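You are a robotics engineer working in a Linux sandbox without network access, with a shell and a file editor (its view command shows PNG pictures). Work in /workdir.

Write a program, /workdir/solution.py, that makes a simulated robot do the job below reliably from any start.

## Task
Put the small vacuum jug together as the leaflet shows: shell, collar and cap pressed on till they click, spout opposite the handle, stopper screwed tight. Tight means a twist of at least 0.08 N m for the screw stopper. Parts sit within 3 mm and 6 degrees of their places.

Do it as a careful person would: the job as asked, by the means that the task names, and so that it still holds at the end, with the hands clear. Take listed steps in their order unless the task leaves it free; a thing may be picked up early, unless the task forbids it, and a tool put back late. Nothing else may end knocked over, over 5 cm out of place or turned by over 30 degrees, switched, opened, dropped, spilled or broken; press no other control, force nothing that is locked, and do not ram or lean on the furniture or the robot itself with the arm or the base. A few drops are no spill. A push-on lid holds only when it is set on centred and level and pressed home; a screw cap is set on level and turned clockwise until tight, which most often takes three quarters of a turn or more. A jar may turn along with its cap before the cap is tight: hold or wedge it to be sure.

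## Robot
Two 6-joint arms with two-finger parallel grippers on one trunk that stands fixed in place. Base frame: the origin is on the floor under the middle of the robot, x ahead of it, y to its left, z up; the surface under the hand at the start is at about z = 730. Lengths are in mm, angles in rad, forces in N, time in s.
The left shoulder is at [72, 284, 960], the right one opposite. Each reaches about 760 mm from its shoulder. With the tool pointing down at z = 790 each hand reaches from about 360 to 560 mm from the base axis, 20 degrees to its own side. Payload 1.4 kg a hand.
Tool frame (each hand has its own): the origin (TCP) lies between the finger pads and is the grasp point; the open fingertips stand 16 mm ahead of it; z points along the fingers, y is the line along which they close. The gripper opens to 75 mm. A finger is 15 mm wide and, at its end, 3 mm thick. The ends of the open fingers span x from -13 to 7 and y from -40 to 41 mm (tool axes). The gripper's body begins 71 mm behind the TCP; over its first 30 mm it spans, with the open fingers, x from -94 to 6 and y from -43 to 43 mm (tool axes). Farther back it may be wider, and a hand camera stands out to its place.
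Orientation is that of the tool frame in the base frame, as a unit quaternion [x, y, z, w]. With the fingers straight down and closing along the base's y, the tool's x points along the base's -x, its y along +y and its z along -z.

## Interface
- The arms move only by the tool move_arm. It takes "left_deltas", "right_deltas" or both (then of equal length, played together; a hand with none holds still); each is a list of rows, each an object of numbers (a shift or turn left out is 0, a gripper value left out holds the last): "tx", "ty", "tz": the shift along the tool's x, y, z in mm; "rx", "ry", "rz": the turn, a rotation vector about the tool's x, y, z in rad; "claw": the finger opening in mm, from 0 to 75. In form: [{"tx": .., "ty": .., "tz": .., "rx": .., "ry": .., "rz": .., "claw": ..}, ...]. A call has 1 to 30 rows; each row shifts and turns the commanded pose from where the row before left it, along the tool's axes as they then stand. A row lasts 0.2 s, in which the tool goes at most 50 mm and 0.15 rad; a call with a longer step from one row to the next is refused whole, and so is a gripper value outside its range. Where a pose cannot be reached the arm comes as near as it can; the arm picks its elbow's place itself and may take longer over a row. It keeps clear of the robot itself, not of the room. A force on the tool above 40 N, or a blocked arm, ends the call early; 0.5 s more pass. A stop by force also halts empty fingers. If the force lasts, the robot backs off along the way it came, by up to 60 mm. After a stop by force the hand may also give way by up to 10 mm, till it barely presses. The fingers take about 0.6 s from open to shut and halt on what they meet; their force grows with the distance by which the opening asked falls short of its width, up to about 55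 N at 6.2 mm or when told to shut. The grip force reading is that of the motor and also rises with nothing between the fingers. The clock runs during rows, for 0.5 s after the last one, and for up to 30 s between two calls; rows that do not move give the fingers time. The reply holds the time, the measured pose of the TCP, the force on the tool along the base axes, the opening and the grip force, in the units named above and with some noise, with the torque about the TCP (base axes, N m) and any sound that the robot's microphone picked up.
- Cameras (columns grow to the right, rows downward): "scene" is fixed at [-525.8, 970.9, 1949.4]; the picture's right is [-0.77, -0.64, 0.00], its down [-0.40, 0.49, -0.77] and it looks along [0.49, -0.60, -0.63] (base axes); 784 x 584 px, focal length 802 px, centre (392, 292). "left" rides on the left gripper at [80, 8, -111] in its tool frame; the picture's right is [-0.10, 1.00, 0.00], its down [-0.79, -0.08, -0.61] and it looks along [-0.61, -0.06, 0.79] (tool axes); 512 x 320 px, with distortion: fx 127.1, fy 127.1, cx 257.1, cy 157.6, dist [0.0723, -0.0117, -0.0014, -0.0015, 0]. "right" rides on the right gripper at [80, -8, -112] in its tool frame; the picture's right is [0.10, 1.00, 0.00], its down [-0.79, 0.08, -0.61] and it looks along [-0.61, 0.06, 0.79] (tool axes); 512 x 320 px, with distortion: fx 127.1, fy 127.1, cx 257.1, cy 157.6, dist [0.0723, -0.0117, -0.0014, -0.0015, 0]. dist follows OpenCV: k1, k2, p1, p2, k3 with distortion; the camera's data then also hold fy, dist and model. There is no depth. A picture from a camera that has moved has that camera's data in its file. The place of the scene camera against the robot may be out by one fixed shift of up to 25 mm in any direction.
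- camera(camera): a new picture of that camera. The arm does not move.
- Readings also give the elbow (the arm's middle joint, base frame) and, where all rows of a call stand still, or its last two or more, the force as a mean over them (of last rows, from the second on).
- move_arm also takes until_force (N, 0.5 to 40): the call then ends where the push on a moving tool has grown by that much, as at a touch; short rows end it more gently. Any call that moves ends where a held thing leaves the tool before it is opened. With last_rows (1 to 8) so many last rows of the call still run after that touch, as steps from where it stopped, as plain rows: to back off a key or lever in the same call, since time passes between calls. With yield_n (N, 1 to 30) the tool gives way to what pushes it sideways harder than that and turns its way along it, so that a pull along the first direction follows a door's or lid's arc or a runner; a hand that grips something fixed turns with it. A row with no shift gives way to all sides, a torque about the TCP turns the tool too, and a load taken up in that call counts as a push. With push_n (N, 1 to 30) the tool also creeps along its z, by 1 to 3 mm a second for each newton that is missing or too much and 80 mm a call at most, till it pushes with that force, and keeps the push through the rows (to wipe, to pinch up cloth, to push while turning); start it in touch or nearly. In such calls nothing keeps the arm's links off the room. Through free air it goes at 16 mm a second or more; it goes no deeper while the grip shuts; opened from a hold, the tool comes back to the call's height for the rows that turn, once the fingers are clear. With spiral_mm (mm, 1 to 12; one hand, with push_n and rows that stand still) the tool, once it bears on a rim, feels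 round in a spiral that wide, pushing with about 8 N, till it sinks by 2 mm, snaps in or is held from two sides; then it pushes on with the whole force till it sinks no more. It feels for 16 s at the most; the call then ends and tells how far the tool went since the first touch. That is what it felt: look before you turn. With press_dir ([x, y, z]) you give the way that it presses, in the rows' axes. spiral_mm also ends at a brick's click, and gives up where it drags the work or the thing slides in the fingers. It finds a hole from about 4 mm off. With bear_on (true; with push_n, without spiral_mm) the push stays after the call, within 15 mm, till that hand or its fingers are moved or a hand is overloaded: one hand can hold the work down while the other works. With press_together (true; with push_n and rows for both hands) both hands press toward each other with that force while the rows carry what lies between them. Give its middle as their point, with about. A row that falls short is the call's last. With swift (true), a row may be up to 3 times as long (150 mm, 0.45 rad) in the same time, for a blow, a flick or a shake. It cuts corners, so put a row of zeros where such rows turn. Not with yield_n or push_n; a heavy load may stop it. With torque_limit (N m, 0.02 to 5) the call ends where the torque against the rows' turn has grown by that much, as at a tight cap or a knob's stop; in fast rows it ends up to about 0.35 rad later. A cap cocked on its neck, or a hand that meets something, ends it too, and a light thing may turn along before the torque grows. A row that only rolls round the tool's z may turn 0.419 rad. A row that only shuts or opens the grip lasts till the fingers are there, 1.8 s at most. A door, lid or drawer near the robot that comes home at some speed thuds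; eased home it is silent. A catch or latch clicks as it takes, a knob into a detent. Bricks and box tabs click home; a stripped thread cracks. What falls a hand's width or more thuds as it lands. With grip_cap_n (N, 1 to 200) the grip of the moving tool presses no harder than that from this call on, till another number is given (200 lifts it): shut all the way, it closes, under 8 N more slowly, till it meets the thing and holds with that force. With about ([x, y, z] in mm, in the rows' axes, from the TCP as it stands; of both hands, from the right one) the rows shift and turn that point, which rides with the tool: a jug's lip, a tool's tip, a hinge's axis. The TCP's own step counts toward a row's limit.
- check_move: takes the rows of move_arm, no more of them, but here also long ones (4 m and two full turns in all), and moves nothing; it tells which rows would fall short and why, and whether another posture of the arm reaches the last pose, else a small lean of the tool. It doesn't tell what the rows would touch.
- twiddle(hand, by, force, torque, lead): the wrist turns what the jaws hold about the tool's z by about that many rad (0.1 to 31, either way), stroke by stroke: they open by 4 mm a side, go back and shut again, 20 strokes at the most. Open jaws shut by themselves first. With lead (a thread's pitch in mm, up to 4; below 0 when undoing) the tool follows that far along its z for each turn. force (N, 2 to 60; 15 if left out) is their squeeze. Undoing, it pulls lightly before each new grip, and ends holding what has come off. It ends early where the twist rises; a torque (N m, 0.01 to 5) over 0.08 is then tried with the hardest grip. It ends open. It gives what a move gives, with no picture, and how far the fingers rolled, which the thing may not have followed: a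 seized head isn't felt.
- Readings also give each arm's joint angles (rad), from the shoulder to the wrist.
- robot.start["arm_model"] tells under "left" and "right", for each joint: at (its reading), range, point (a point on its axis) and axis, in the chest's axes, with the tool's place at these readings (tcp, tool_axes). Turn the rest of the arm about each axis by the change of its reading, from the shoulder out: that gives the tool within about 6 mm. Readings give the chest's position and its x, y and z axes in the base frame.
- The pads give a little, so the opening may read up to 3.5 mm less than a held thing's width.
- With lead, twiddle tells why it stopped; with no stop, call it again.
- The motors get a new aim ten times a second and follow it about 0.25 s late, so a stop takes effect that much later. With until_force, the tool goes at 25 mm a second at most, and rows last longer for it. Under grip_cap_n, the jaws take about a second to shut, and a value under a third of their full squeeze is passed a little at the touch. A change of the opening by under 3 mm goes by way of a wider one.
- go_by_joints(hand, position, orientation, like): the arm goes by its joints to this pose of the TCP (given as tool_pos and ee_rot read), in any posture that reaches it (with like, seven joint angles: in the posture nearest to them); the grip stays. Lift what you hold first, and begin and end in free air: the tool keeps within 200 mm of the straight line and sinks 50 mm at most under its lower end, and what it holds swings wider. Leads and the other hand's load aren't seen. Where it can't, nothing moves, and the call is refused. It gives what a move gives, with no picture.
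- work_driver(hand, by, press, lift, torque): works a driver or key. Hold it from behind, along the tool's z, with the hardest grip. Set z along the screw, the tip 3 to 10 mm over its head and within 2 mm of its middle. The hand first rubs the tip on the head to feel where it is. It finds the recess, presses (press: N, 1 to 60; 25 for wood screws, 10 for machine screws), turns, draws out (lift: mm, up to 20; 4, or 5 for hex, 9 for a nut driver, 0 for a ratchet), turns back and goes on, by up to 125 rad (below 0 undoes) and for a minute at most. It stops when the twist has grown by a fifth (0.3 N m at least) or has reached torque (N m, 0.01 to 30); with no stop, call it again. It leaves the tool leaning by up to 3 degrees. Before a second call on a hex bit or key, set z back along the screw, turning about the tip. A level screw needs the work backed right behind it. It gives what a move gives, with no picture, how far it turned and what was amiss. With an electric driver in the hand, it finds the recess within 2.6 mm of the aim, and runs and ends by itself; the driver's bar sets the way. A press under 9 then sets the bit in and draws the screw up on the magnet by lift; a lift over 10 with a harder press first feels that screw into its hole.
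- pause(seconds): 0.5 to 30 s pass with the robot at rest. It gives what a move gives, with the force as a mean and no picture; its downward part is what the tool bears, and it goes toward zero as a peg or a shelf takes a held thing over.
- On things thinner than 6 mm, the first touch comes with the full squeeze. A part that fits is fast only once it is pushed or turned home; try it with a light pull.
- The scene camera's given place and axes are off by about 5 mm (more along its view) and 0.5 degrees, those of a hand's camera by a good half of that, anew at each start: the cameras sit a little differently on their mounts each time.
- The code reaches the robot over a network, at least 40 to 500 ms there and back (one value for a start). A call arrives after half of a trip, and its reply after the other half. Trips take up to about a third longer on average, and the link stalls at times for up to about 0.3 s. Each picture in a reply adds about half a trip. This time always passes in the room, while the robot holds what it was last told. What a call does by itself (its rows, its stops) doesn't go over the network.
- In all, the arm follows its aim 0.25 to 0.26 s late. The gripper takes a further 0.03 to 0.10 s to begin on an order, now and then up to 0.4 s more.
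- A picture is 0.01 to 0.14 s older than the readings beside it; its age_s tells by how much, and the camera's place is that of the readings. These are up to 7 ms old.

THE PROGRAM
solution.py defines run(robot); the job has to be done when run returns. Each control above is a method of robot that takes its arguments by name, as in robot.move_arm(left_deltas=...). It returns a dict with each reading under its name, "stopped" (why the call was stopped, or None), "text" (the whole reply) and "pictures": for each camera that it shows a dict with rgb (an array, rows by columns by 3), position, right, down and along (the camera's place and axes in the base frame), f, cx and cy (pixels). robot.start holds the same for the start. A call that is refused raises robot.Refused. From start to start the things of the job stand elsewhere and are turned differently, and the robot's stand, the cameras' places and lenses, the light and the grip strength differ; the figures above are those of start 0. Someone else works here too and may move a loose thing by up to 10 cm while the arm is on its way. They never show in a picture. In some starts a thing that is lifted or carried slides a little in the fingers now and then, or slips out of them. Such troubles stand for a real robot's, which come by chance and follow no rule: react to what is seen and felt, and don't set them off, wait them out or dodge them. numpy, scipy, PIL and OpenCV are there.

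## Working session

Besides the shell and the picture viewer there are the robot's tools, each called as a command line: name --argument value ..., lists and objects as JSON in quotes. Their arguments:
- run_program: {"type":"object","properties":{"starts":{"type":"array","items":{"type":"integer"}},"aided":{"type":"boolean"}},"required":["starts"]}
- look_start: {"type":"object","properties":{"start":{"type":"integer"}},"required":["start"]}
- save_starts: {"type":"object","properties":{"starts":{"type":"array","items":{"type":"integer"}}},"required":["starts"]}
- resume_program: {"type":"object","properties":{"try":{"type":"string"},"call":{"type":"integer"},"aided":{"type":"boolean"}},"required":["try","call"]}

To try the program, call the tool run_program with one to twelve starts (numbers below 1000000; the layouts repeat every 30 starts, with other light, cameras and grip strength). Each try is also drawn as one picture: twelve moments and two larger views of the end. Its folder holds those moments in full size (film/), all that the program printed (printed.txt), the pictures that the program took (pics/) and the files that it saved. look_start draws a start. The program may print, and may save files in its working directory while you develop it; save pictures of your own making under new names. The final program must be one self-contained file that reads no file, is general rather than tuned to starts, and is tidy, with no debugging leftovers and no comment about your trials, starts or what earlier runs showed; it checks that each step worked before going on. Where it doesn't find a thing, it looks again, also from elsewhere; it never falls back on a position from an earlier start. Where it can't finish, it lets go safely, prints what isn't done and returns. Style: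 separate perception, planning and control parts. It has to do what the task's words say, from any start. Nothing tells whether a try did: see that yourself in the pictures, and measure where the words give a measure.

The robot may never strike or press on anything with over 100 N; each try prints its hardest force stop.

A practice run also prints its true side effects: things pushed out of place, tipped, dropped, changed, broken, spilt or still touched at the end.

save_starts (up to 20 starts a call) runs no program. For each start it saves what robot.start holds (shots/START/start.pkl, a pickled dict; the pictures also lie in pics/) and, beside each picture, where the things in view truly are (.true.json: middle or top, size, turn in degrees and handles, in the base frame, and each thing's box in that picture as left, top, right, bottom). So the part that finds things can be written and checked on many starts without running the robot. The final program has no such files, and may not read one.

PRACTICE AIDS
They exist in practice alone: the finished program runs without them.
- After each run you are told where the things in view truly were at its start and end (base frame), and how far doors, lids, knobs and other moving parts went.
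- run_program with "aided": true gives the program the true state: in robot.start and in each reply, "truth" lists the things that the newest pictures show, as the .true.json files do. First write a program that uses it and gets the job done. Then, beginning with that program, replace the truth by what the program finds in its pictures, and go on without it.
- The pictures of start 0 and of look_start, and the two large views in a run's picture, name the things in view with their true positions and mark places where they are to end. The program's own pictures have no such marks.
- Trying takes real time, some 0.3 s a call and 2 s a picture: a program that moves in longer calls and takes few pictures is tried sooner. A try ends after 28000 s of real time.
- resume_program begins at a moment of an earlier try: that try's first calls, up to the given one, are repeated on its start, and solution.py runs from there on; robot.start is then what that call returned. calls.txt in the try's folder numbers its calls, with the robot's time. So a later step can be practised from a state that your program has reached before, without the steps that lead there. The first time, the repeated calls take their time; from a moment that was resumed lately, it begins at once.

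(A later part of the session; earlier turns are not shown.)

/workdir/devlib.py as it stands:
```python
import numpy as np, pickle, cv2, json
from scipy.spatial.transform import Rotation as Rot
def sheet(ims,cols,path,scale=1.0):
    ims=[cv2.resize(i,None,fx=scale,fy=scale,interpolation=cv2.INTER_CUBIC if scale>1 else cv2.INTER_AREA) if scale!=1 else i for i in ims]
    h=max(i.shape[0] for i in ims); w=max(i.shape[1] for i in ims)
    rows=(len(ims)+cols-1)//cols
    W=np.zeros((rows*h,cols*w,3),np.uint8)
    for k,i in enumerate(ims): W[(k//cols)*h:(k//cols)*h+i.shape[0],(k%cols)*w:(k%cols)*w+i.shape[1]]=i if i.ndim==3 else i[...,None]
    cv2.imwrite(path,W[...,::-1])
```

View /workdir/v/a.png

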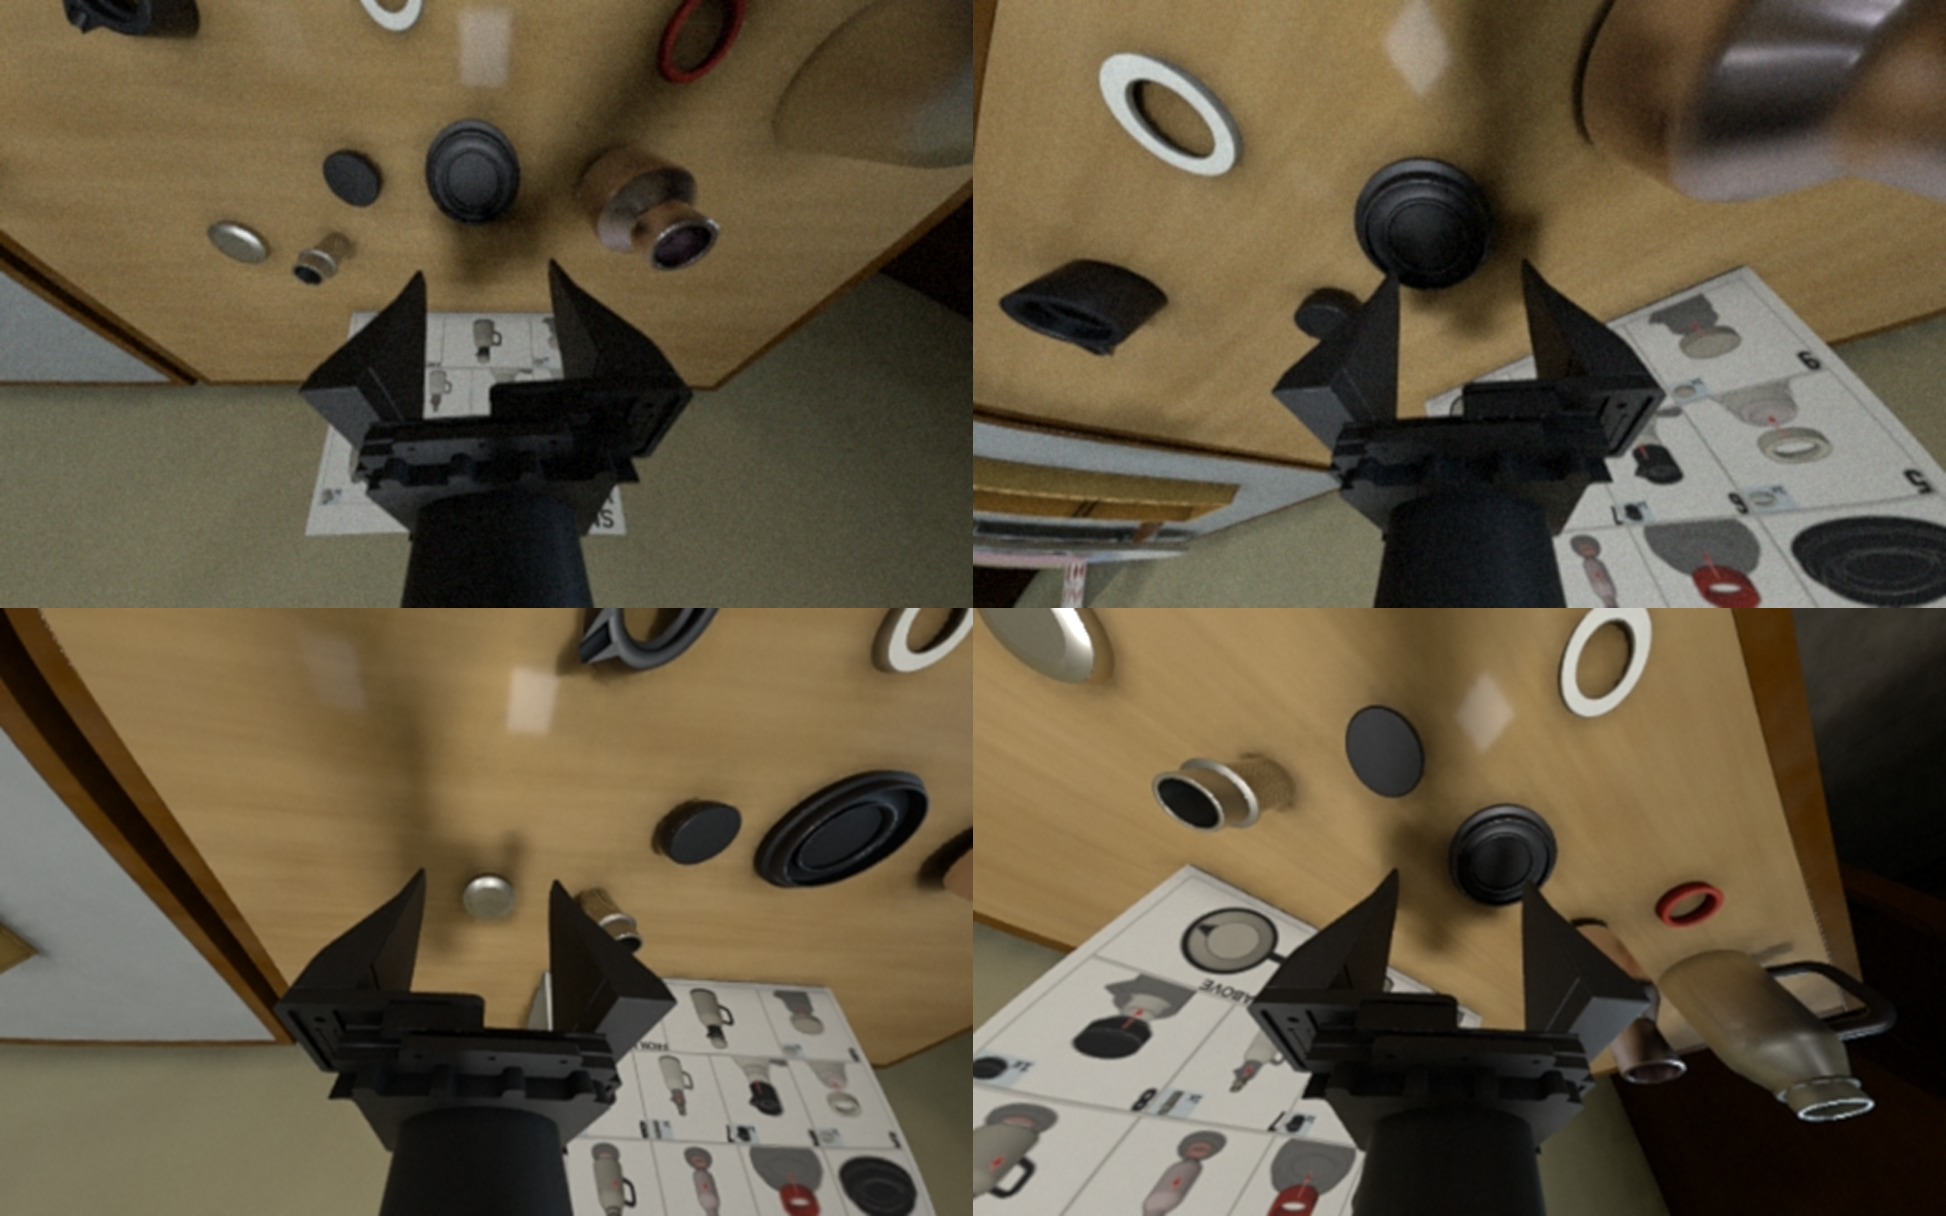

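```bash
cd /workdir; cat >> devlib.py <<'E'
def load_start(s):
    d=pickle.load(open(f'/workdir/shots/{s}/start.pkl','rb')); T={}
    for c in ['scene','left','right']:
        for t in json.load(open(f'/workdir/shots/{s}/pics/000_{c}.true.json'))['things']:
            T.setdefault(t['name'],dict(t,boxes={}))['boxes'][c]=t['box']
    return d,T
def rect_view(pic,target,half,n=300):
    """virtual upright camera looking at target; half = half width in mm at the target"""
    C=np.array(pic['position'],float); a=np.array(target,float)-C; D=np.linalg.norm(a); a/=D
    r=np.cross(a,[0,0,1.]); r/=np.linalg.norm(r); dn=np.cross(a,r)
    g=(np.arange(n)-(n-1)/2)*2*half/n
    P=np.array(target)+g[None,:,None]*r+g[:,None,None]*dn
    Rm=np.array([pic['right'],pic['down'],pic['along']]); q=(P-C)@Rm.T
    x=q[...,0]/q[...,2]; y=q[...,1]/q[...,2]
    if 'dist' in pic:
        k1,k2,p1,p2,k3=pic['dist']; r2=x*x+y*y; f=1+k1*r2+k2*r2*r2
        x,y=x*f+2*p1*x*y+p2*(r2+2*x*x), y*f+p1*(r2+2*y*y)+2*p2*x*y
    im=cv2.remap(pic['rgb'],(x*pic['f']+pic['cx']).astype('f4'),(y*pic['f']+pic['cy']).astype('f4'),cv2.INTER_CUBIC)
    return im,np.degrees(np.arcsin(-a[2])),D
E
python3 -c "
from devlib import *
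S=[load_start(s) for s in range(30)]
ims=[]
for name,half in [('jug foot',70),('pouring collar',50),('tea infuser',55),('screw stopper',40),('steel cap',40)]:
    c=[]
    for s,(d,T) in enumerate(S):
        t=T[name]
        if 'scene' in t['boxes']:
            p=d['pictures']['scene']; D=np.linalg.norm(p['position']-t['centre']); c.append((D/p['f'],s))
    for _,s in sorted(c)[:6]:
        im,el,D=rect_view(S[s][0]['pictures']['scene'],S[s][1][name]['centre'],half,320)
        im=(255*(im/255.)**0.65).astype('u1')
        cv2.putText(im,f'{s} el{el:.0f} h{half}',(3,14),0,.5,(255,255,0)); ims.append(im)
sheet(ims,6,'v/a.png')
"
```

```text
Traceback (most recent call last):
  File "<string>", line 3, in <module>
    S=[load_start(s) for s in range(30)]
       ~~~~~~~~~~^^^
  File "/workdir/devlib.py", line 14, in load_start
    T.setdefault(t['name'],dict(t,boxes={}))['boxes'][c]=t['box']
                                                         ~^^^^^^^
KeyError: 'box'
```

View /workdir/v/a.png

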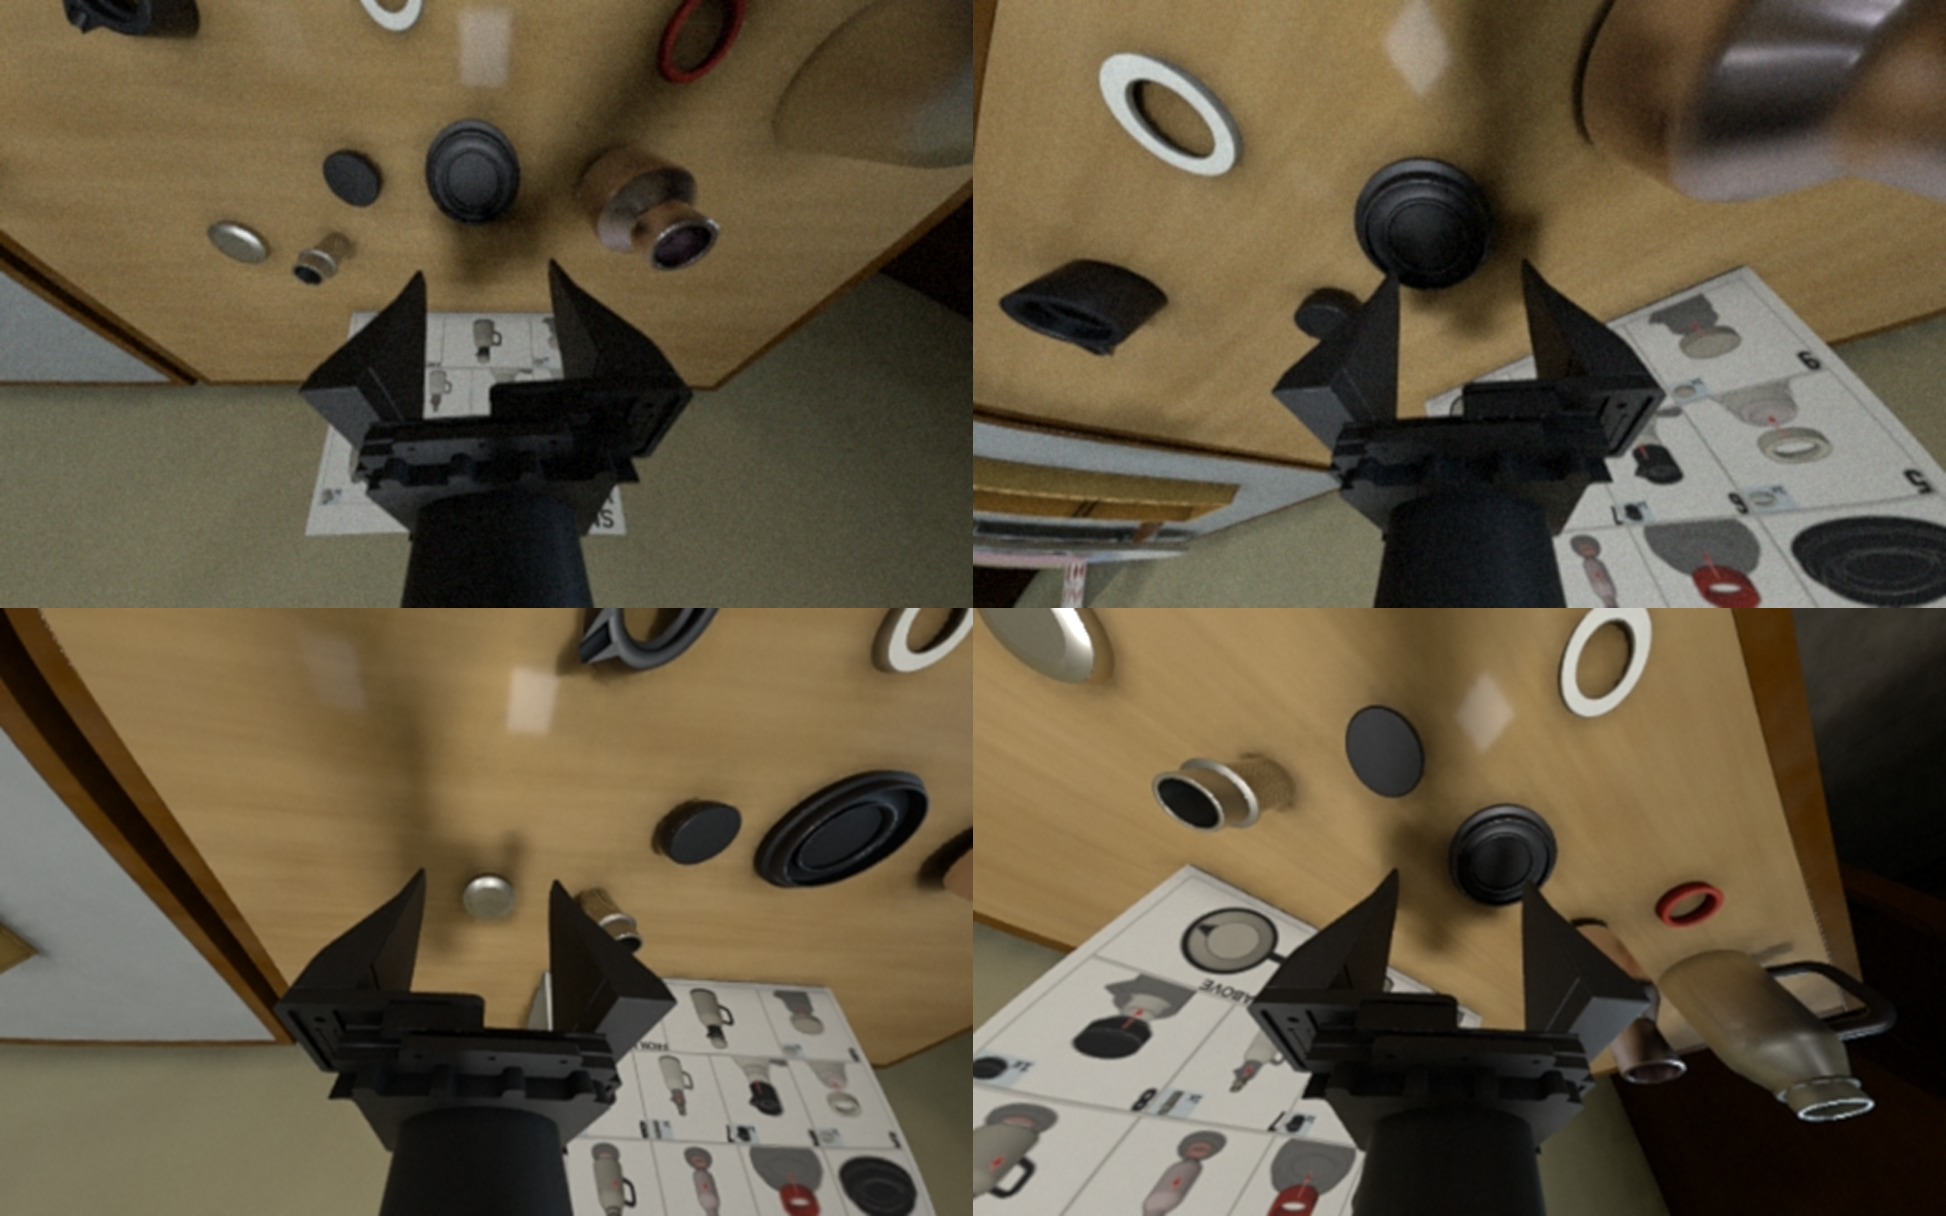

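```bash
cd /workdir; python3 - <<'E'
s=open('devlib.py').read()
s=s.replace("""            T.setdefault(t['name'],dict(t,boxes={}))['boxes'][c]=t['box']""","""            e=T.setdefault(t['name'],dict(t,boxes={}))
            if 'box' in t: e['boxes'][c]=t['box']""")
open('devlib.py','w').write(s)
E
rm v/a.png; python3 -c "
from devlib import *
S=[load_start(s) for s in range(30)]
ims=[]
for name,half in [('jug foot',70),('pouring collar',50),('tea infuser',55),('screw stopper',40),('steel cap',40)]:
    c=[]
    for s,(d,T) in enumerate(S):
        t=T[name]
        if 'scene' in t['boxes']:
            p=d['pictures']['scene']; D=np.linalg.norm(p['position']-t['centre']); c.append((D/p['f'],s))
    for _,s in sorted(c)[:5]:
        im,el,D=rect_view(S[s][0]['pictures']['scene'],S[s][1][name]['centre'],half,280)
        im=(255*(im/255.)**0.65).astype('u1')
        cv2.putText(im,f'{s} el{el:.0f} h{half}',(3,14),0,.5,(255,255,0)); ims.append(im)
sheet(ims,5,'v/a.png')
"
```

```text
(no output)
```

View /workdir/v/a.png

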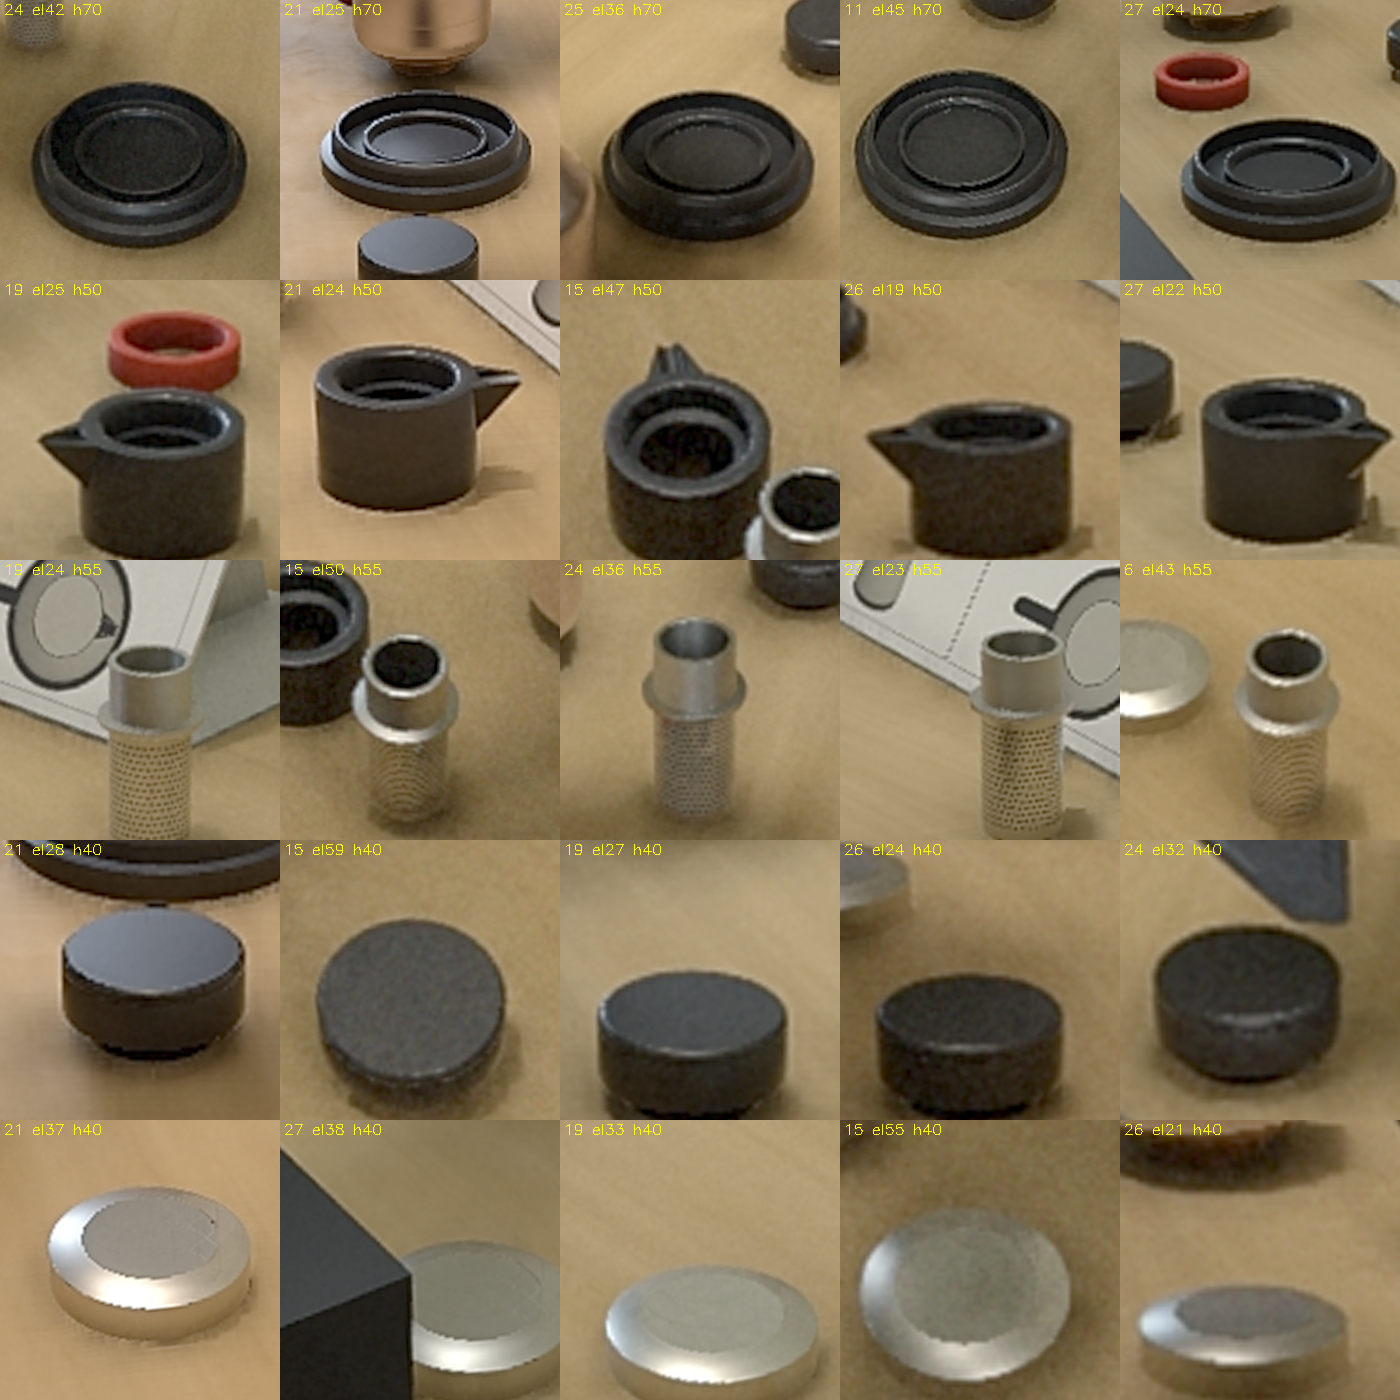

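```bash
cd /workdir; rm v/a.png; python3 -c "
from devlib import *
S=[load_start(s) for s in range(30)]
ims=[]
for name,half,ss in [('silvered liner',95,[19,21,27,25]),('steel shell',105,[21,25,24,7])]:
    for s in ss:
        im,el,D=rect_view(S[s][0]['pictures']['scene'],S[s][1][name]['centre'],half,420)
        im=(255*(im/255.)**0.65).astype('u1')
        cv2.putText(im,f'{s} el{el:.0f} h{half}',(3,14),0,.5,(255,255,0)); ims.append(im)
for name,half,s in [('buffer ring',38,25),('buffer ring',38,19),('sealing ring',38,19),('sealing ring',38,11)]:
        im,el,D=rect_view(S[s][0]['pictures']['scene'],S[s][1][name]['centre'],half,420)
        cv2.putText(im,f'{s} el{el:.0f} h{half}',(3,14),0,.5,(255,255,0)); ims.append(im)
sheet(ims,4,'v/a.png')
"
```

```text
(no output)
```

View /workdir/v/a.png

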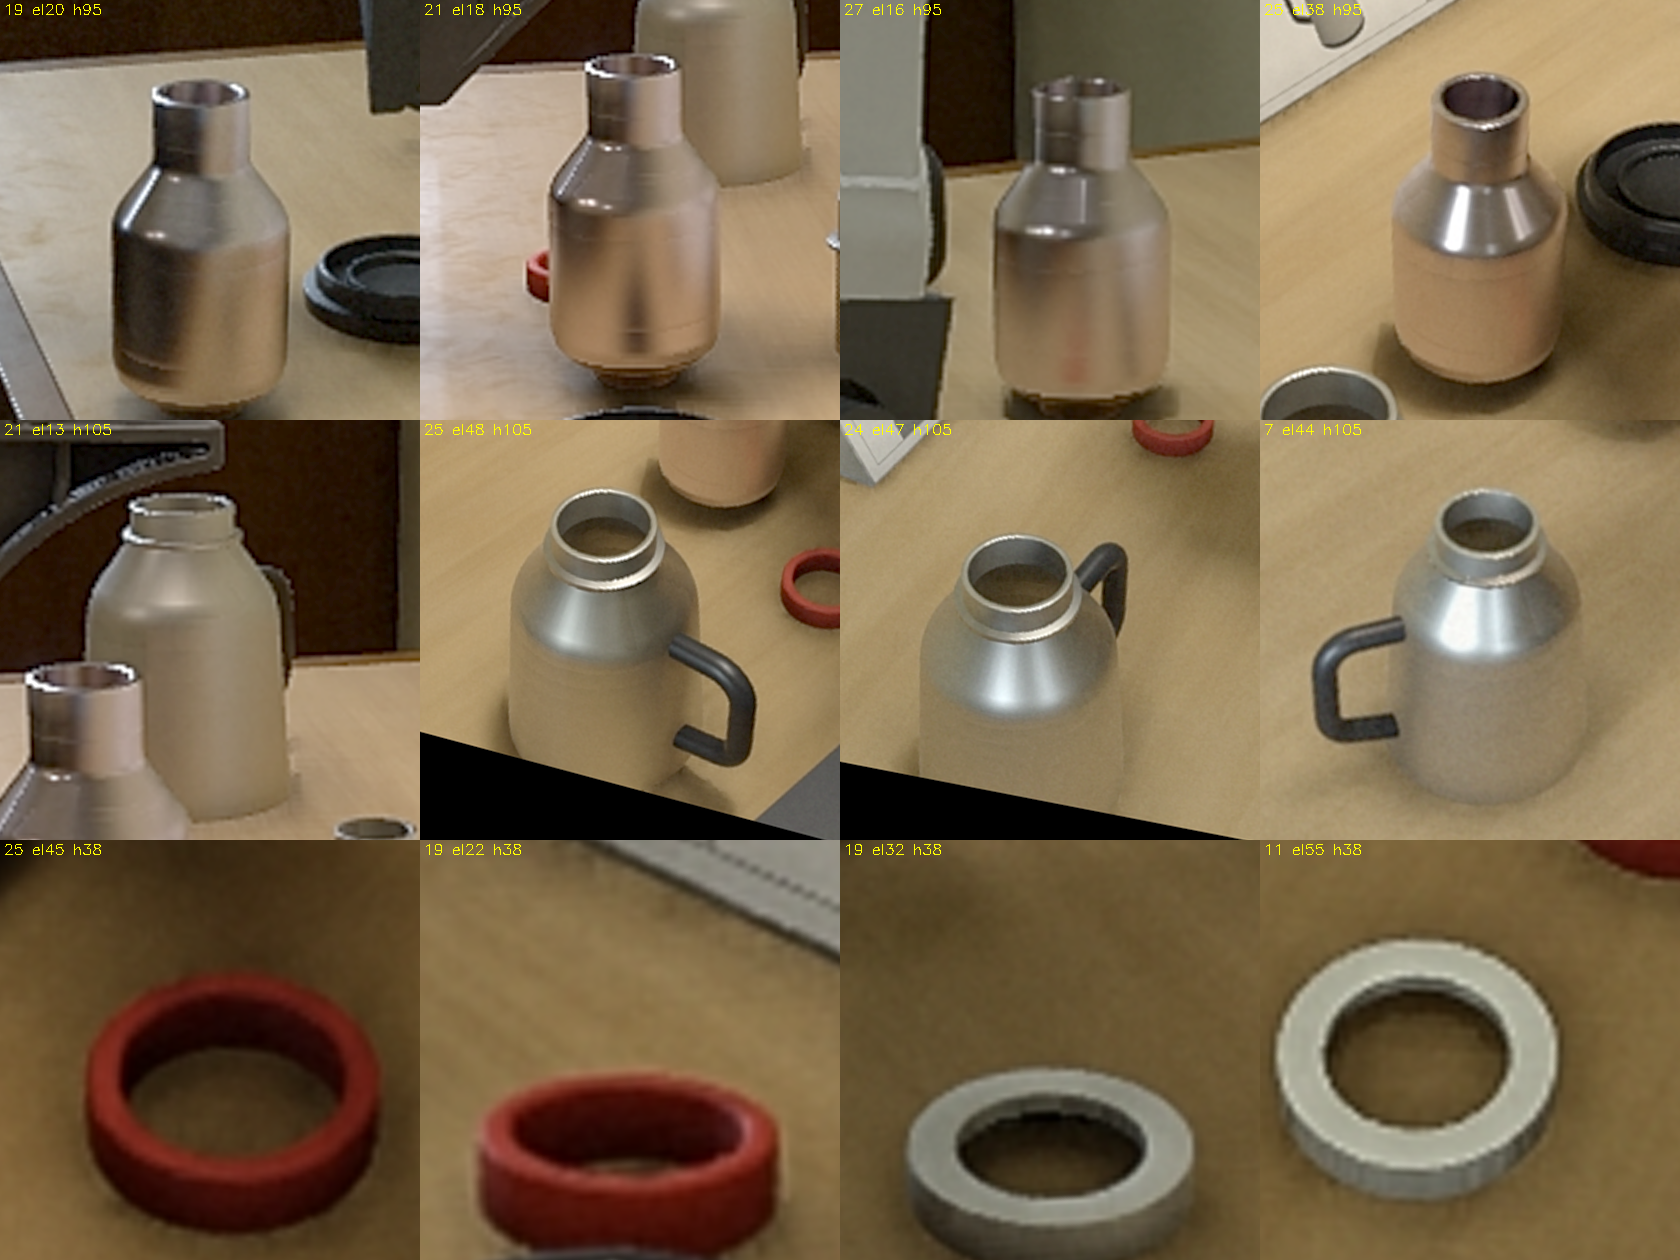

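```bash
cd /workdir
cat > geo.py <<'E'
import numpy as np, cv2
from scipy.spatial.transform import Rotation as Rot
from scipy.optimize import least_squares
class Cam:
    def __init__(s,pic):
        s.C=np.array(pic['position'],float)
        R=np.array([pic['right'],pic['down'],pic['along']],float); u,_,v=np.linalg.svd(R); s.R=u@v
        s.f=pic['f']; s.c=np.array([pic['cx'],pic['cy']]); s.dist=np.array(pic.get('dist',np.zeros(5)),float)
        s.rgb=pic['rgb']; s.img=cv2.GaussianBlur(s.rgb.astype('f4'),(0,0),0.5)
    def proj_c(s,q):
        z=np.maximum(q[...,2],1e-3); x=q[...,0]/z; y=q[...,1]/z
        k1,k2,p1,p2,_=s.dist; r2=np.minimum(x*x+y*y,5.2); g=1+k1*r2+k2*r2*r2
        return np.stack([x*g+2*p1*x*y+p2*(r2+2*x*x),y*g+p1*(r2+2*y*y)+2*p2*x*y],-1)*s.f+s.c
    def proj(s,P,C=None,R=None):
        return s.proj_c((P-(s.C if C is None else C))@(s.R if R is None else R).T)
    def sample(s,uv):
        return cv2.remap(s.img,uv[...,0].astype('f4'),uv[...,1].astype('f4'),cv2.INTER_CUBIC,borderMode=cv2.BORDER_REPLICATE)
# closed profiles counter-clockwise in (r,z); third value: 1 = crease to be used
PROF={
 'foot':[(0,0,0),(53,0,1),(54,1,0),(54,11,1),(49,12,0),(48.5,22,1),(46,23,1),(46,12,0),(31,12,0),(31,19,1),(28,19,1),(28,12,0),(0,12,0)],
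 'buffer':[(20.5,0,1),(27,0,1),(27,16,1),(20.5,16,1)],
 'seal':[(22,0,1),(25.5,0,1),(25.5,10,1),(17,10,1),(17,6,1),(22,6,0)],
 'stopper':[(0,0,0),(21,0,1),(21,8,0),(27,8,1),(27,27,1),(0,27,0)],
 'cap':[(0,0,0),(30,0,1),(30,10.5,1),(20,15,1),(0,15,0)],
 'collar':[(27,0,0),(29.5,0,1),(29.5,41,1),(22.5,41,1),(22.5,29,0),(17.5,29,1),(17.5,20,0),(27,20,0)],
 'infuser':[(0,0,0),(15.5,0,1),(15.5,54,0),(20.5,54,1),(20.5,56,1),(16,56,0),(16,80,1),(13.5,80,1),(13.5,2,0),(0,2,0)],
 'liner':[(0,0,0),(19,0,1),(19,10,0),(32,13,0),(40,22,1),(40,90,1),(21,118,1),(21,150,1),(17.5,150,1),(17.5,100,0),(0,100,0)],
 'shell':[(50.5,0,0),(53.5,0,1),(48,96,1),(28,130,0),(29.5,133,1),(26,134,0),(26,148,1),(22.5,148,1),(22.5,130,1),(45,96,0)],
}
NAMES={'jug foot':'foot','buffer ring':'buffer','sealing ring':'seal','screw stopper':'stopper','steel cap':'cap','pouring collar':'collar','tea infuser':'infuser','silvered liner':'liner','steel shell':'shell'}
def truth_pos(t):
    n=NAMES[t['name']]; p=np.array(t['centre'],float); p[2]=t['foot_top_z'][0]
    a=np.radians(t['yaw']); d=np.array([np.cos(a),np.sin(a),0])
    if n=='shell': p+=22*d
    if n=='collar': p-=8.5*d
    return p
class Solid:
    def __init__(s,prof):
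        s.P=np.array(prof,float); s.H=s.P[:,1].max(); s.Rm=s.P[:,0].max()
        g=np.zeros((int(s.H*4)+9,int(s.Rm*4)+9),'u1')
        cv2.fillPoly(g,[np.round((s.P[:,:2]*4+[0,4])*16).astype('i4')],1,shift=4)
        s.occ=cv2.erode(g,np.ones((3,3),'u1'))>0
    def hidden(s,X,c):
        d=c-X; d/=np.linalg.norm(d,axis=1)[:,None]
        t=np.r_[np.arange(1,20,1.),np.arange(20,2*s.Rm+s.H*.5,2.)]
        Q=X[:,None]+t[None,:,None]*d[:,None]
        i=np.clip(np.round(Q[...,2]*4+4).astype(int),0,s.occ.shape[0]-1); j=np.minimum(np.round(np.hypot(Q[...,0],Q[...,1])*4).astype(int),s.occ.shape[1]-1)
        return s.occ[i,j].any(1)
    def edges(s,c,step):
        X=[];T=[];I=[];O=[]; P=s.P; n=len(P); rho=np.hypot(c[0],c[1]); pc=np.arctan2(c[1],c[0])
        D=np.roll(P[:,:2],-1,0)-P[:,:2]; N=np.stack([D[:,1],-D[:,0]],1); N/=np.linalg.norm(N,axis=1)[:,None]
        for k,(r,z,e) in enumerate(P):
            if e:
                a=pc+np.linspace(0,2*np.pi,max(12,int(2*np.pi*r/step)),endpoint=False)
                X.append(np.stack([r*np.cos(a),r*np.sin(a),z+0*a],1)); T.append(np.stack([-np.sin(a),np.cos(a),0*a],1)); I.append(k+0*a)
                f=[N[j,0]*(rho*np.cos(a-pc)-r)+N[j,1]*(c[2]-z)>0 for j in (k-1,k)]
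                O.append(f[0]!=f[1])
            L=np.linalg.norm(D[k])
            if N[k,0]>0.2 and L>5:
                q=(N[k,0]*r+N[k,1]*(z-c[2]))/(N[k,0]*rho+1e-9)
                if abs(q)<1:
                    m=max(1,int(L/step)); u=(np.arange(m)+.5)/m
                    for a in (pc+np.arccos(q),pc-np.arccos(q)):
                        rr=r+u*D[k,0]
                        X.append(np.stack([rr*np.cos(a),rr*np.sin(a),z+u*D[k,1]],1)); T.append(np.tile([D[k,0]*np.cos(a)/L,D[k,0]*np.sin(a)/L,D[k,1]/L],(m,1))); I.append(100+k+0*u); O.append(u>0)
        X=np.concatenate(X);T=np.concatenate(T);I=np.concatenate(I).astype(int);O=np.concatenate(O)
        v=~s.hidden(X,c)
        return X[v],T[v],I[v],O[v]
SOL={k:Solid(v) for k,v in PROF.items()}
def draw(cam,objs,scale=3,C=None,R=None):
    im=cv2.resize(cam.rgb,None,fx=scale,fy=scale,interpolation=cv2.INTER_CUBIC)
    for n,p in objs.items():
        X,T,I,O=SOL[n].edges((cam.C if C is None else C)-p,3)
        for (u,v),o in zip((cam.proj(X+p,C,R)+.5)*scale-.5,O):
            if abs(u)<1e4 and abs(v)<1e4: cv2.circle(im,(int(round(u)),int(round(v))),1 if o else 0,(0,255,0) if o else (0,255,255),-1)
    return im
E
rm v/a.png; python3 -c "
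from devlib import *
from geo import *
L=pickle.load(open('runs/004_start25/log.pkl','rb'))
c=[r['pictures'][a] for k,a,r in L if k=='cam']
d,T=load_start(25)
objs={NAMES[n]:truth_pos(t) for n,t in T.items() if n in NAMES}
sheet([draw(Cam(c[i]),objs,2)[:460] for i in (9,21)],1,'v/a.png')
"
```

```text
(no output)
```

View /workdir/v/a.png

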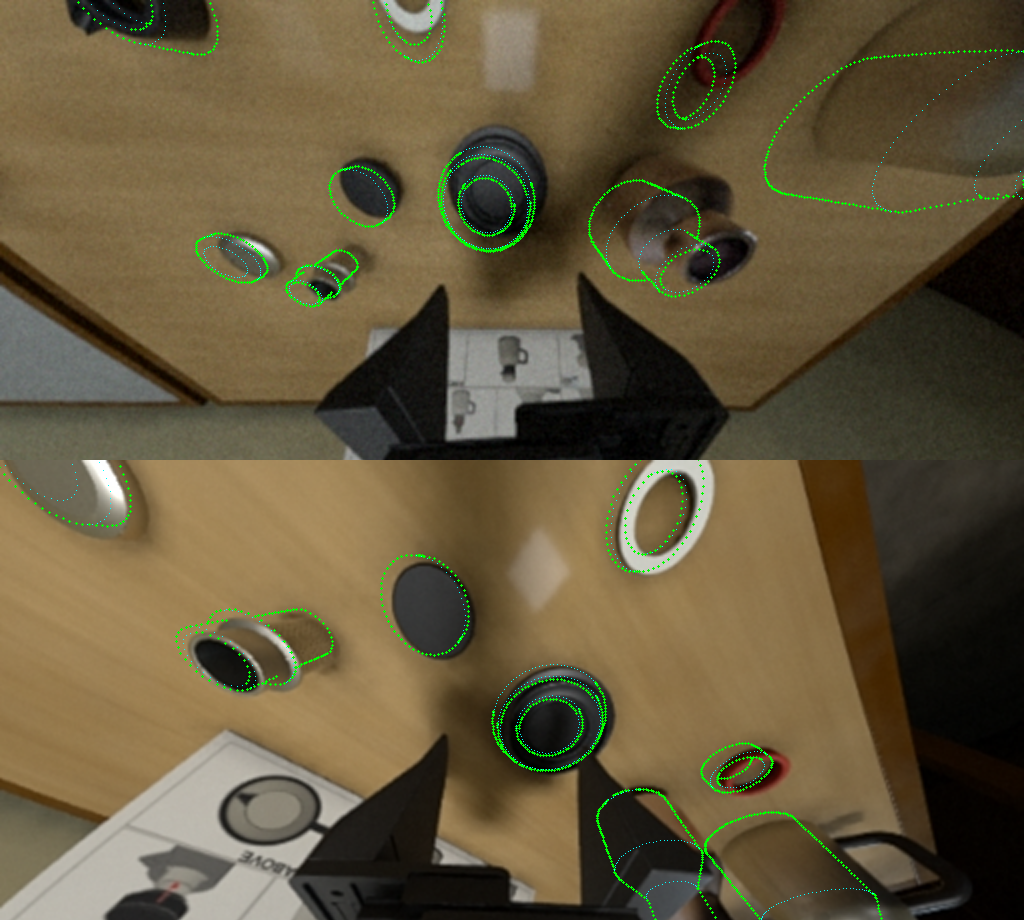

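```bash
cd /workdir; cat >> geo.py <<'E'
def hand_mask(h):
    # rough, open gripper
    m=np.zeros((320,512),'u1')
    pl=np.array([(220,139),(227,141),(227,218),(255,216),(255,198),(290,197),(287,134),(294,134),(318,163),(368,205),(342,235),(340,262),(316,280),(316,320),(208,320),(210,280),(184,255),(180,232),(154,205),(200,170)])
    if h=='right': pl=np.array([(219,134),(227,134),(223,198),(258,201),(258,220),(286,220),(287,140),(296,140),(315,172),(358,206),(334,235),(330,262),(302,282),(304,320),(196,320),(196,280),(168,258),(168,235),(141,205),(195,165)])
    cv2.fillPoly(m,[pl],1); return cv2.dilate(m,np.ones((7,7),'u1'))>0
def measure(cam,uv,nrm,rng):
    t=np.arange(-rng-1,rng+1.01,.5)
    S=cam.sample(uv[:,None]+t[None,:,None]*nrm[:,None])
    G=np.linalg.norm(S[:,2:]-S[:,:-2],axis=2); t=t[1:-1]
    pk=(G[:,1:-1]>=G[:,2:])&(G[:,1:-1]>G[:,:-2])
    sc=np.where(pk,G[:,1:-1]*np.exp(-.5*(t[1:-1]/(rng*.8))**2),0); k=sc.argmax(1)+1; i=np.arange(len(k))
    a,b,c=G[i,k-1],G[i,k],G[i,k+1]
    return t[k]+.25*(a-c)/np.minimum(a-2*b+c,-1e-6), np.where(sc.max(1)>0,b,0)
def fit_cam(cam,objs,C,R,mask=None,rngs=(4,3,2,1.5,1.5),ret=False):
    for rng in rngs:
        A=[]
        for n,p in objs.items():
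            D=np.linalg.norm(C-p); X,T,I,O=SOL[n].edges(C-p,max(2,1.5*D/cam.f)); X=X+p
            uv=cam.proj(X,C,R); tg=cam.proj(X+T*.1,C,R)-uv; tg/=np.linalg.norm(tg,axis=1)[:,None]+1e-9; nr=np.stack([-tg[:,1],tg[:,0]],1)
            q=(X-C)@R.T
            ok=(uv>4).all(1)&(uv[:,0]<cam.rgb.shape[1]-5)&(uv[:,1]<cam.rgb.shape[0]-5)&(q[:,2]>0)&((q[:,0]**2+q[:,1]**2)<4*q[:,2]**2)&O
            if mask is not None: ok[ok]&=~mask[uv[ok,1].astype(int),uv[ok,0].astype(int)]
            for m,pm in objs.items():
                if m!=n and ok.any():
                    d=C-X; t=np.clip(((pm-X)[:,:2]*d[:,:2]).sum(1)/(d[:,:2]**2).sum(1),0,1); Q=X+t[:,None]*d-pm
                    ok&=~((np.hypot(Q[:,0],Q[:,1])<SOL[m].Rm+3)&(Q[:,2]<SOL[m].H+25))
            if ok.sum()<5: continue
            d,g=measure(cam,uv[ok],nr[ok],rng)
            A.append((X[ok],uv[ok]+d[:,None]*nr[ok],nr[ok],np.clip(g/25,0,1)*(g>6),np.full(ok.sum(),list(PROF).index(n)),I[ok]))
        X,U,N,W,K,I=[np.concatenate(a) for a in zip(*A)]
        def res(x): return ((cam.proj(X,C+x[:3],R@Rot.from_rotvec(-x[3:]).as_matrix())-U)*N).sum(1)*W
        o=least_squares(res,np.zeros(6),loss='cauchy',f_scale=rng/4,x_scale=[1,1,1,.005,.005,.005])
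        C=C+o.x[:3]; R=R@Rot.from_rotvec(-o.x[3:]).as_matrix()
    if ret: return C,R,(X,U,N,W,K,I)
    return C,R,np.sqrt(np.median(o.fun[W>.5]**2)),int((W>.5).sum())
def init_from_boxes(cam,things):
    objs={NAMES[t['name']]:(truth_pos(t),np.array(t['box'],float)) for t in things if t['name'] in NAMES and 'box' in t and t['tilt']==0}
    H,W=cam.rgb.shape[:2]
    pts={n:SOL[n].edges(cam.C-p,4)[0]+p for n,(p,b) in objs.items() if b[0]>1 and b[1]>1 and b[2]<W-2 and b[3]<H-2 and n!='shell'}
    def res(x):
        r=[x[:3]/10,x[3:]/.1]
        for n,X in pts.items():
            uv=cam.proj(X,cam.C+x[:3],cam.R@Rot.from_rotvec(-x[3:]).as_matrix()); r.append(np.r_[uv.min(0),uv.max(0)]-objs[n][1])
        return np.concatenate(r)
    o=least_squares(res,np.zeros(6),loss='cauchy',x_scale=[1,1,1,.005,.005,.005])
    return cam.C+o.x[:3],cam.R@Rot.from_rotvec(-o.x[3:]).as_matrix()
E
cat > an1.py <<'E'
from devlib import *
from geo import *
np.set_printoptions(suppress=True,linewidth=200)
L=pickle.load(open('runs/004_start25/log.pkl','rb'))
d,T=load_start(25)
objs={NAMES[n]:truth_pos(t) for n,t in T.items() if n in NAMES}
out=[];ims=[]
for i,(k,a,r) in enumerate(L):
    if k!='cam': continue
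    m=L[i-1][2]; cam=Cam(r['pictures'][a])
    C,R=init_from_boxes(cam,r['truth'])
    C,R,e,n=fit_cam(cam,objs,C,R,hand_mask(a))
    Rt=Rot.from_quat(m[a+'_ee_rot']); p=np.array(m[a+'_tool_pos'])
    dR=Rot.from_matrix(R.T@cam.R)
    ptrue=C+dR.apply(p-cam.C)
    print(a[0],p.round(),'dC',(C-cam.C).round(1),'dTCP',(ptrue-p).round(1),'rot w',np.degrees(dR.as_rotvec()).round(2),'tool',np.degrees(Rt.inv().apply(dR.as_rotvec())).round(2),round(e,2),n)
    ims.append(draw(cam,objs,2,C,R)[:400])
sheet([ims[i] for i in (9,15,21)],1,'v/a.png')
E
rm v/a.png; python3 an1.py
```

```text
r [ 298. -448. 1001.] dC [ -7.9   3.  -16.2] dTCP [ -4.6   3.7 -14. ] rot w [ 0.78 -1.82 -0.57] tool [-1.36 -1.42  0.59] 0.58 144
l [378. 100. 952.] dC [-16.4 -10.1   5.6] dTCP [-9.4 -7.2  9.8] rot w [ 1.03 -3.52  0.72] tool [-2.14 -2.98 -0.71] 0.43 197
l [398.  99. 953.] dC [-20.4  -6.    0.5] dTCP [-12.6  -3.6   5.4] rot w [ 0.48 -3.83  1.12] tool [-1.74 -3.45 -1.11] 0.37 202
l [400.  98. 954.] dC [-22.5 -10.3   5. ] dTCP [-14.3  -6.1   9.8] rot w [ 1.26 -4.01  1.29] tool [-2.55 -3.36 -1.26] 0.42 207
l [402.  99. 954.] dC [-14.1  -7.8   0.4] dTCP [-8.  -5.2  4. ] rot w [ 0.79 -2.96  0.82] tool [-1.74 -2.53 -0.81] 0.47 203
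l [403.  99. 954.] dC [-14.5  -5.9   0.8] dTCP [-8.2 -3.6  4.7] rot w [ 0.66 -3.1   0.77] tool [-1.67 -2.71 -0.75] 0.46 208
l [403.  99. 954.] dC [-12.5  -7.5   2.7] dTCP [-6.9 -4.6  5.9] rot w [ 0.99 -2.78  0.77] tool [-1.86 -2.29 -0.75] 0.48 215
l [401.  99. 953.] dC [-23.8  -7.8   4.7] dTCP [-15.2  -5.7  10.3] rot w [ 0.98 -4.53  0.14] tool [-2.44 -3.94 -0.13] 0.55 183
l [397.  51. 952.] dC [-14.2  -8.3   2.7] dTCP [-7.4 -6.2  6.3] rot w [ 0.51 -3.19  0.93] tool [-2.01 -2.54 -0.9 ] 0.37 162
l [398.  52. 941.] dC [ 1.2 -1.1  1.2] dTCP [ 1.9 -0.9  1.7] rot w [ 0.14 -0.39 -0.05] tool [-0.08 -0.4   0.04] 0.63 151
l [398.  53. 941.] dC [ 8.2 -2.5  5. ] dTCP [ 5.7 -2.3  3.9] rot w [-0.15  0.97  0.55] tool [-0.64  0.76 -0.53] 0.51 175
l [400.  54. 948.] dC [-5.4 -8.4  8.5] dTCP [-2.7 -4.4  6.4] rot w [ 2.03 -1.37  0.01] tool [-2.01  1.39 -0.02] 0.45 102
l [397.  51. 943.] dC [-2.4  4.   0.9] dTCP [-1.6  2.6  3. ] rot w [-0.8  -0.74 -0.19] tool [ 0.36 -1.04  0.08] 0.52 108
l [447.  60. 942.] dC [-27.   -6.8  15.6] dTCP [-21.9  -1.   20.9] rot w [ 2.63 -4.26  2.1 ] tool [-4.73 -2.44  1.09] 0.46 62
l [401.  57. 850.] dC [ 2.2 -0.8 -3. ] dTCP [ 2.3  0.2 -3.4] rot w [ 0.47 -0.    0.06] tool [-0.41  0.23 -0.05] 0.51 203
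l [403.  56. 818.] dC [-7.7 -3.7  1. ] dTCP [-3.4 -1.9  3. ] rot w [ 1.11 -2.35 -0.26] tool [-2.13 -1.49  0.27] 0.57 188
l [399.  56. 941.] dC [-16.7 -10.7   7. ] dTCP [-10.   -7.5  10. ] rot w [ 1.46 -3.36  0.29] tool [-2.93 -2.19 -0.37] 0.57 138
l [325. 446. 977.] dC [-6.4  5.5  6.7] dTCP [-4.4  5.7  8.1] rot w [ 0.44 -0.86 -0.52] tool [ 0.07 -0.97  0.51] 0.53 67
r [ 397. -298.  954.] dC [-1.1  0.9 -0.4] dTCP [-1.2  0.6 -0.5] rot w [ 0.48  0.14 -0.94] tool [-0.49  0.14  0.94] 0.39 355
r [ 407. -299.  858.] dC [ 4.8  0.5 -2.5] dTCP [ 2.9  1.1 -3.8] rot w [ 0.84  1.02 -0.77] tool [-0.84  1.01  0.78] 0.42 309
r [ 400. -143.  851.] dC [ 2.7 -3.7 -2.6] dTCP [ 2.7 -4.3 -2.8] rot w [ 0.25  0.29 -0.85] tool [-0.32  0.17  0.86] 0.32 441
r [397. -24. 855.] dC [15.6 -7.6 -1. ] dTCP [ 9.5 -6.2 -3.3] rot w [0.48 2.88 0.44] tool [-2.22  1.91 -0.4 ] 0.49 398
r [401. -22. 934.] dC [ 8.6 -7.6 -3.9] dTCP [ 6.4 -7.7 -5.2] rot w [ 0.26  1.45 -0.55] tool [-1.1   0.95  0.6 ] 0.4 434
r [399. -29. 921.] dC [ 7.6 -2.2  1.8] dTCP [ 6.  -3.  -1.7] rot w [ 0.07  2.32 -0.56] tool [-1.09  1.74  1.22] 0.42 294
r [ 302. -197.  872.] dC [13.3 -2.9  6.3] dTCP [ 6.8 -3.7  1.8] rot w [ 0.23  3.36 -0.87] tool [-0.26  3.36  0.87] 0.45 357
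```

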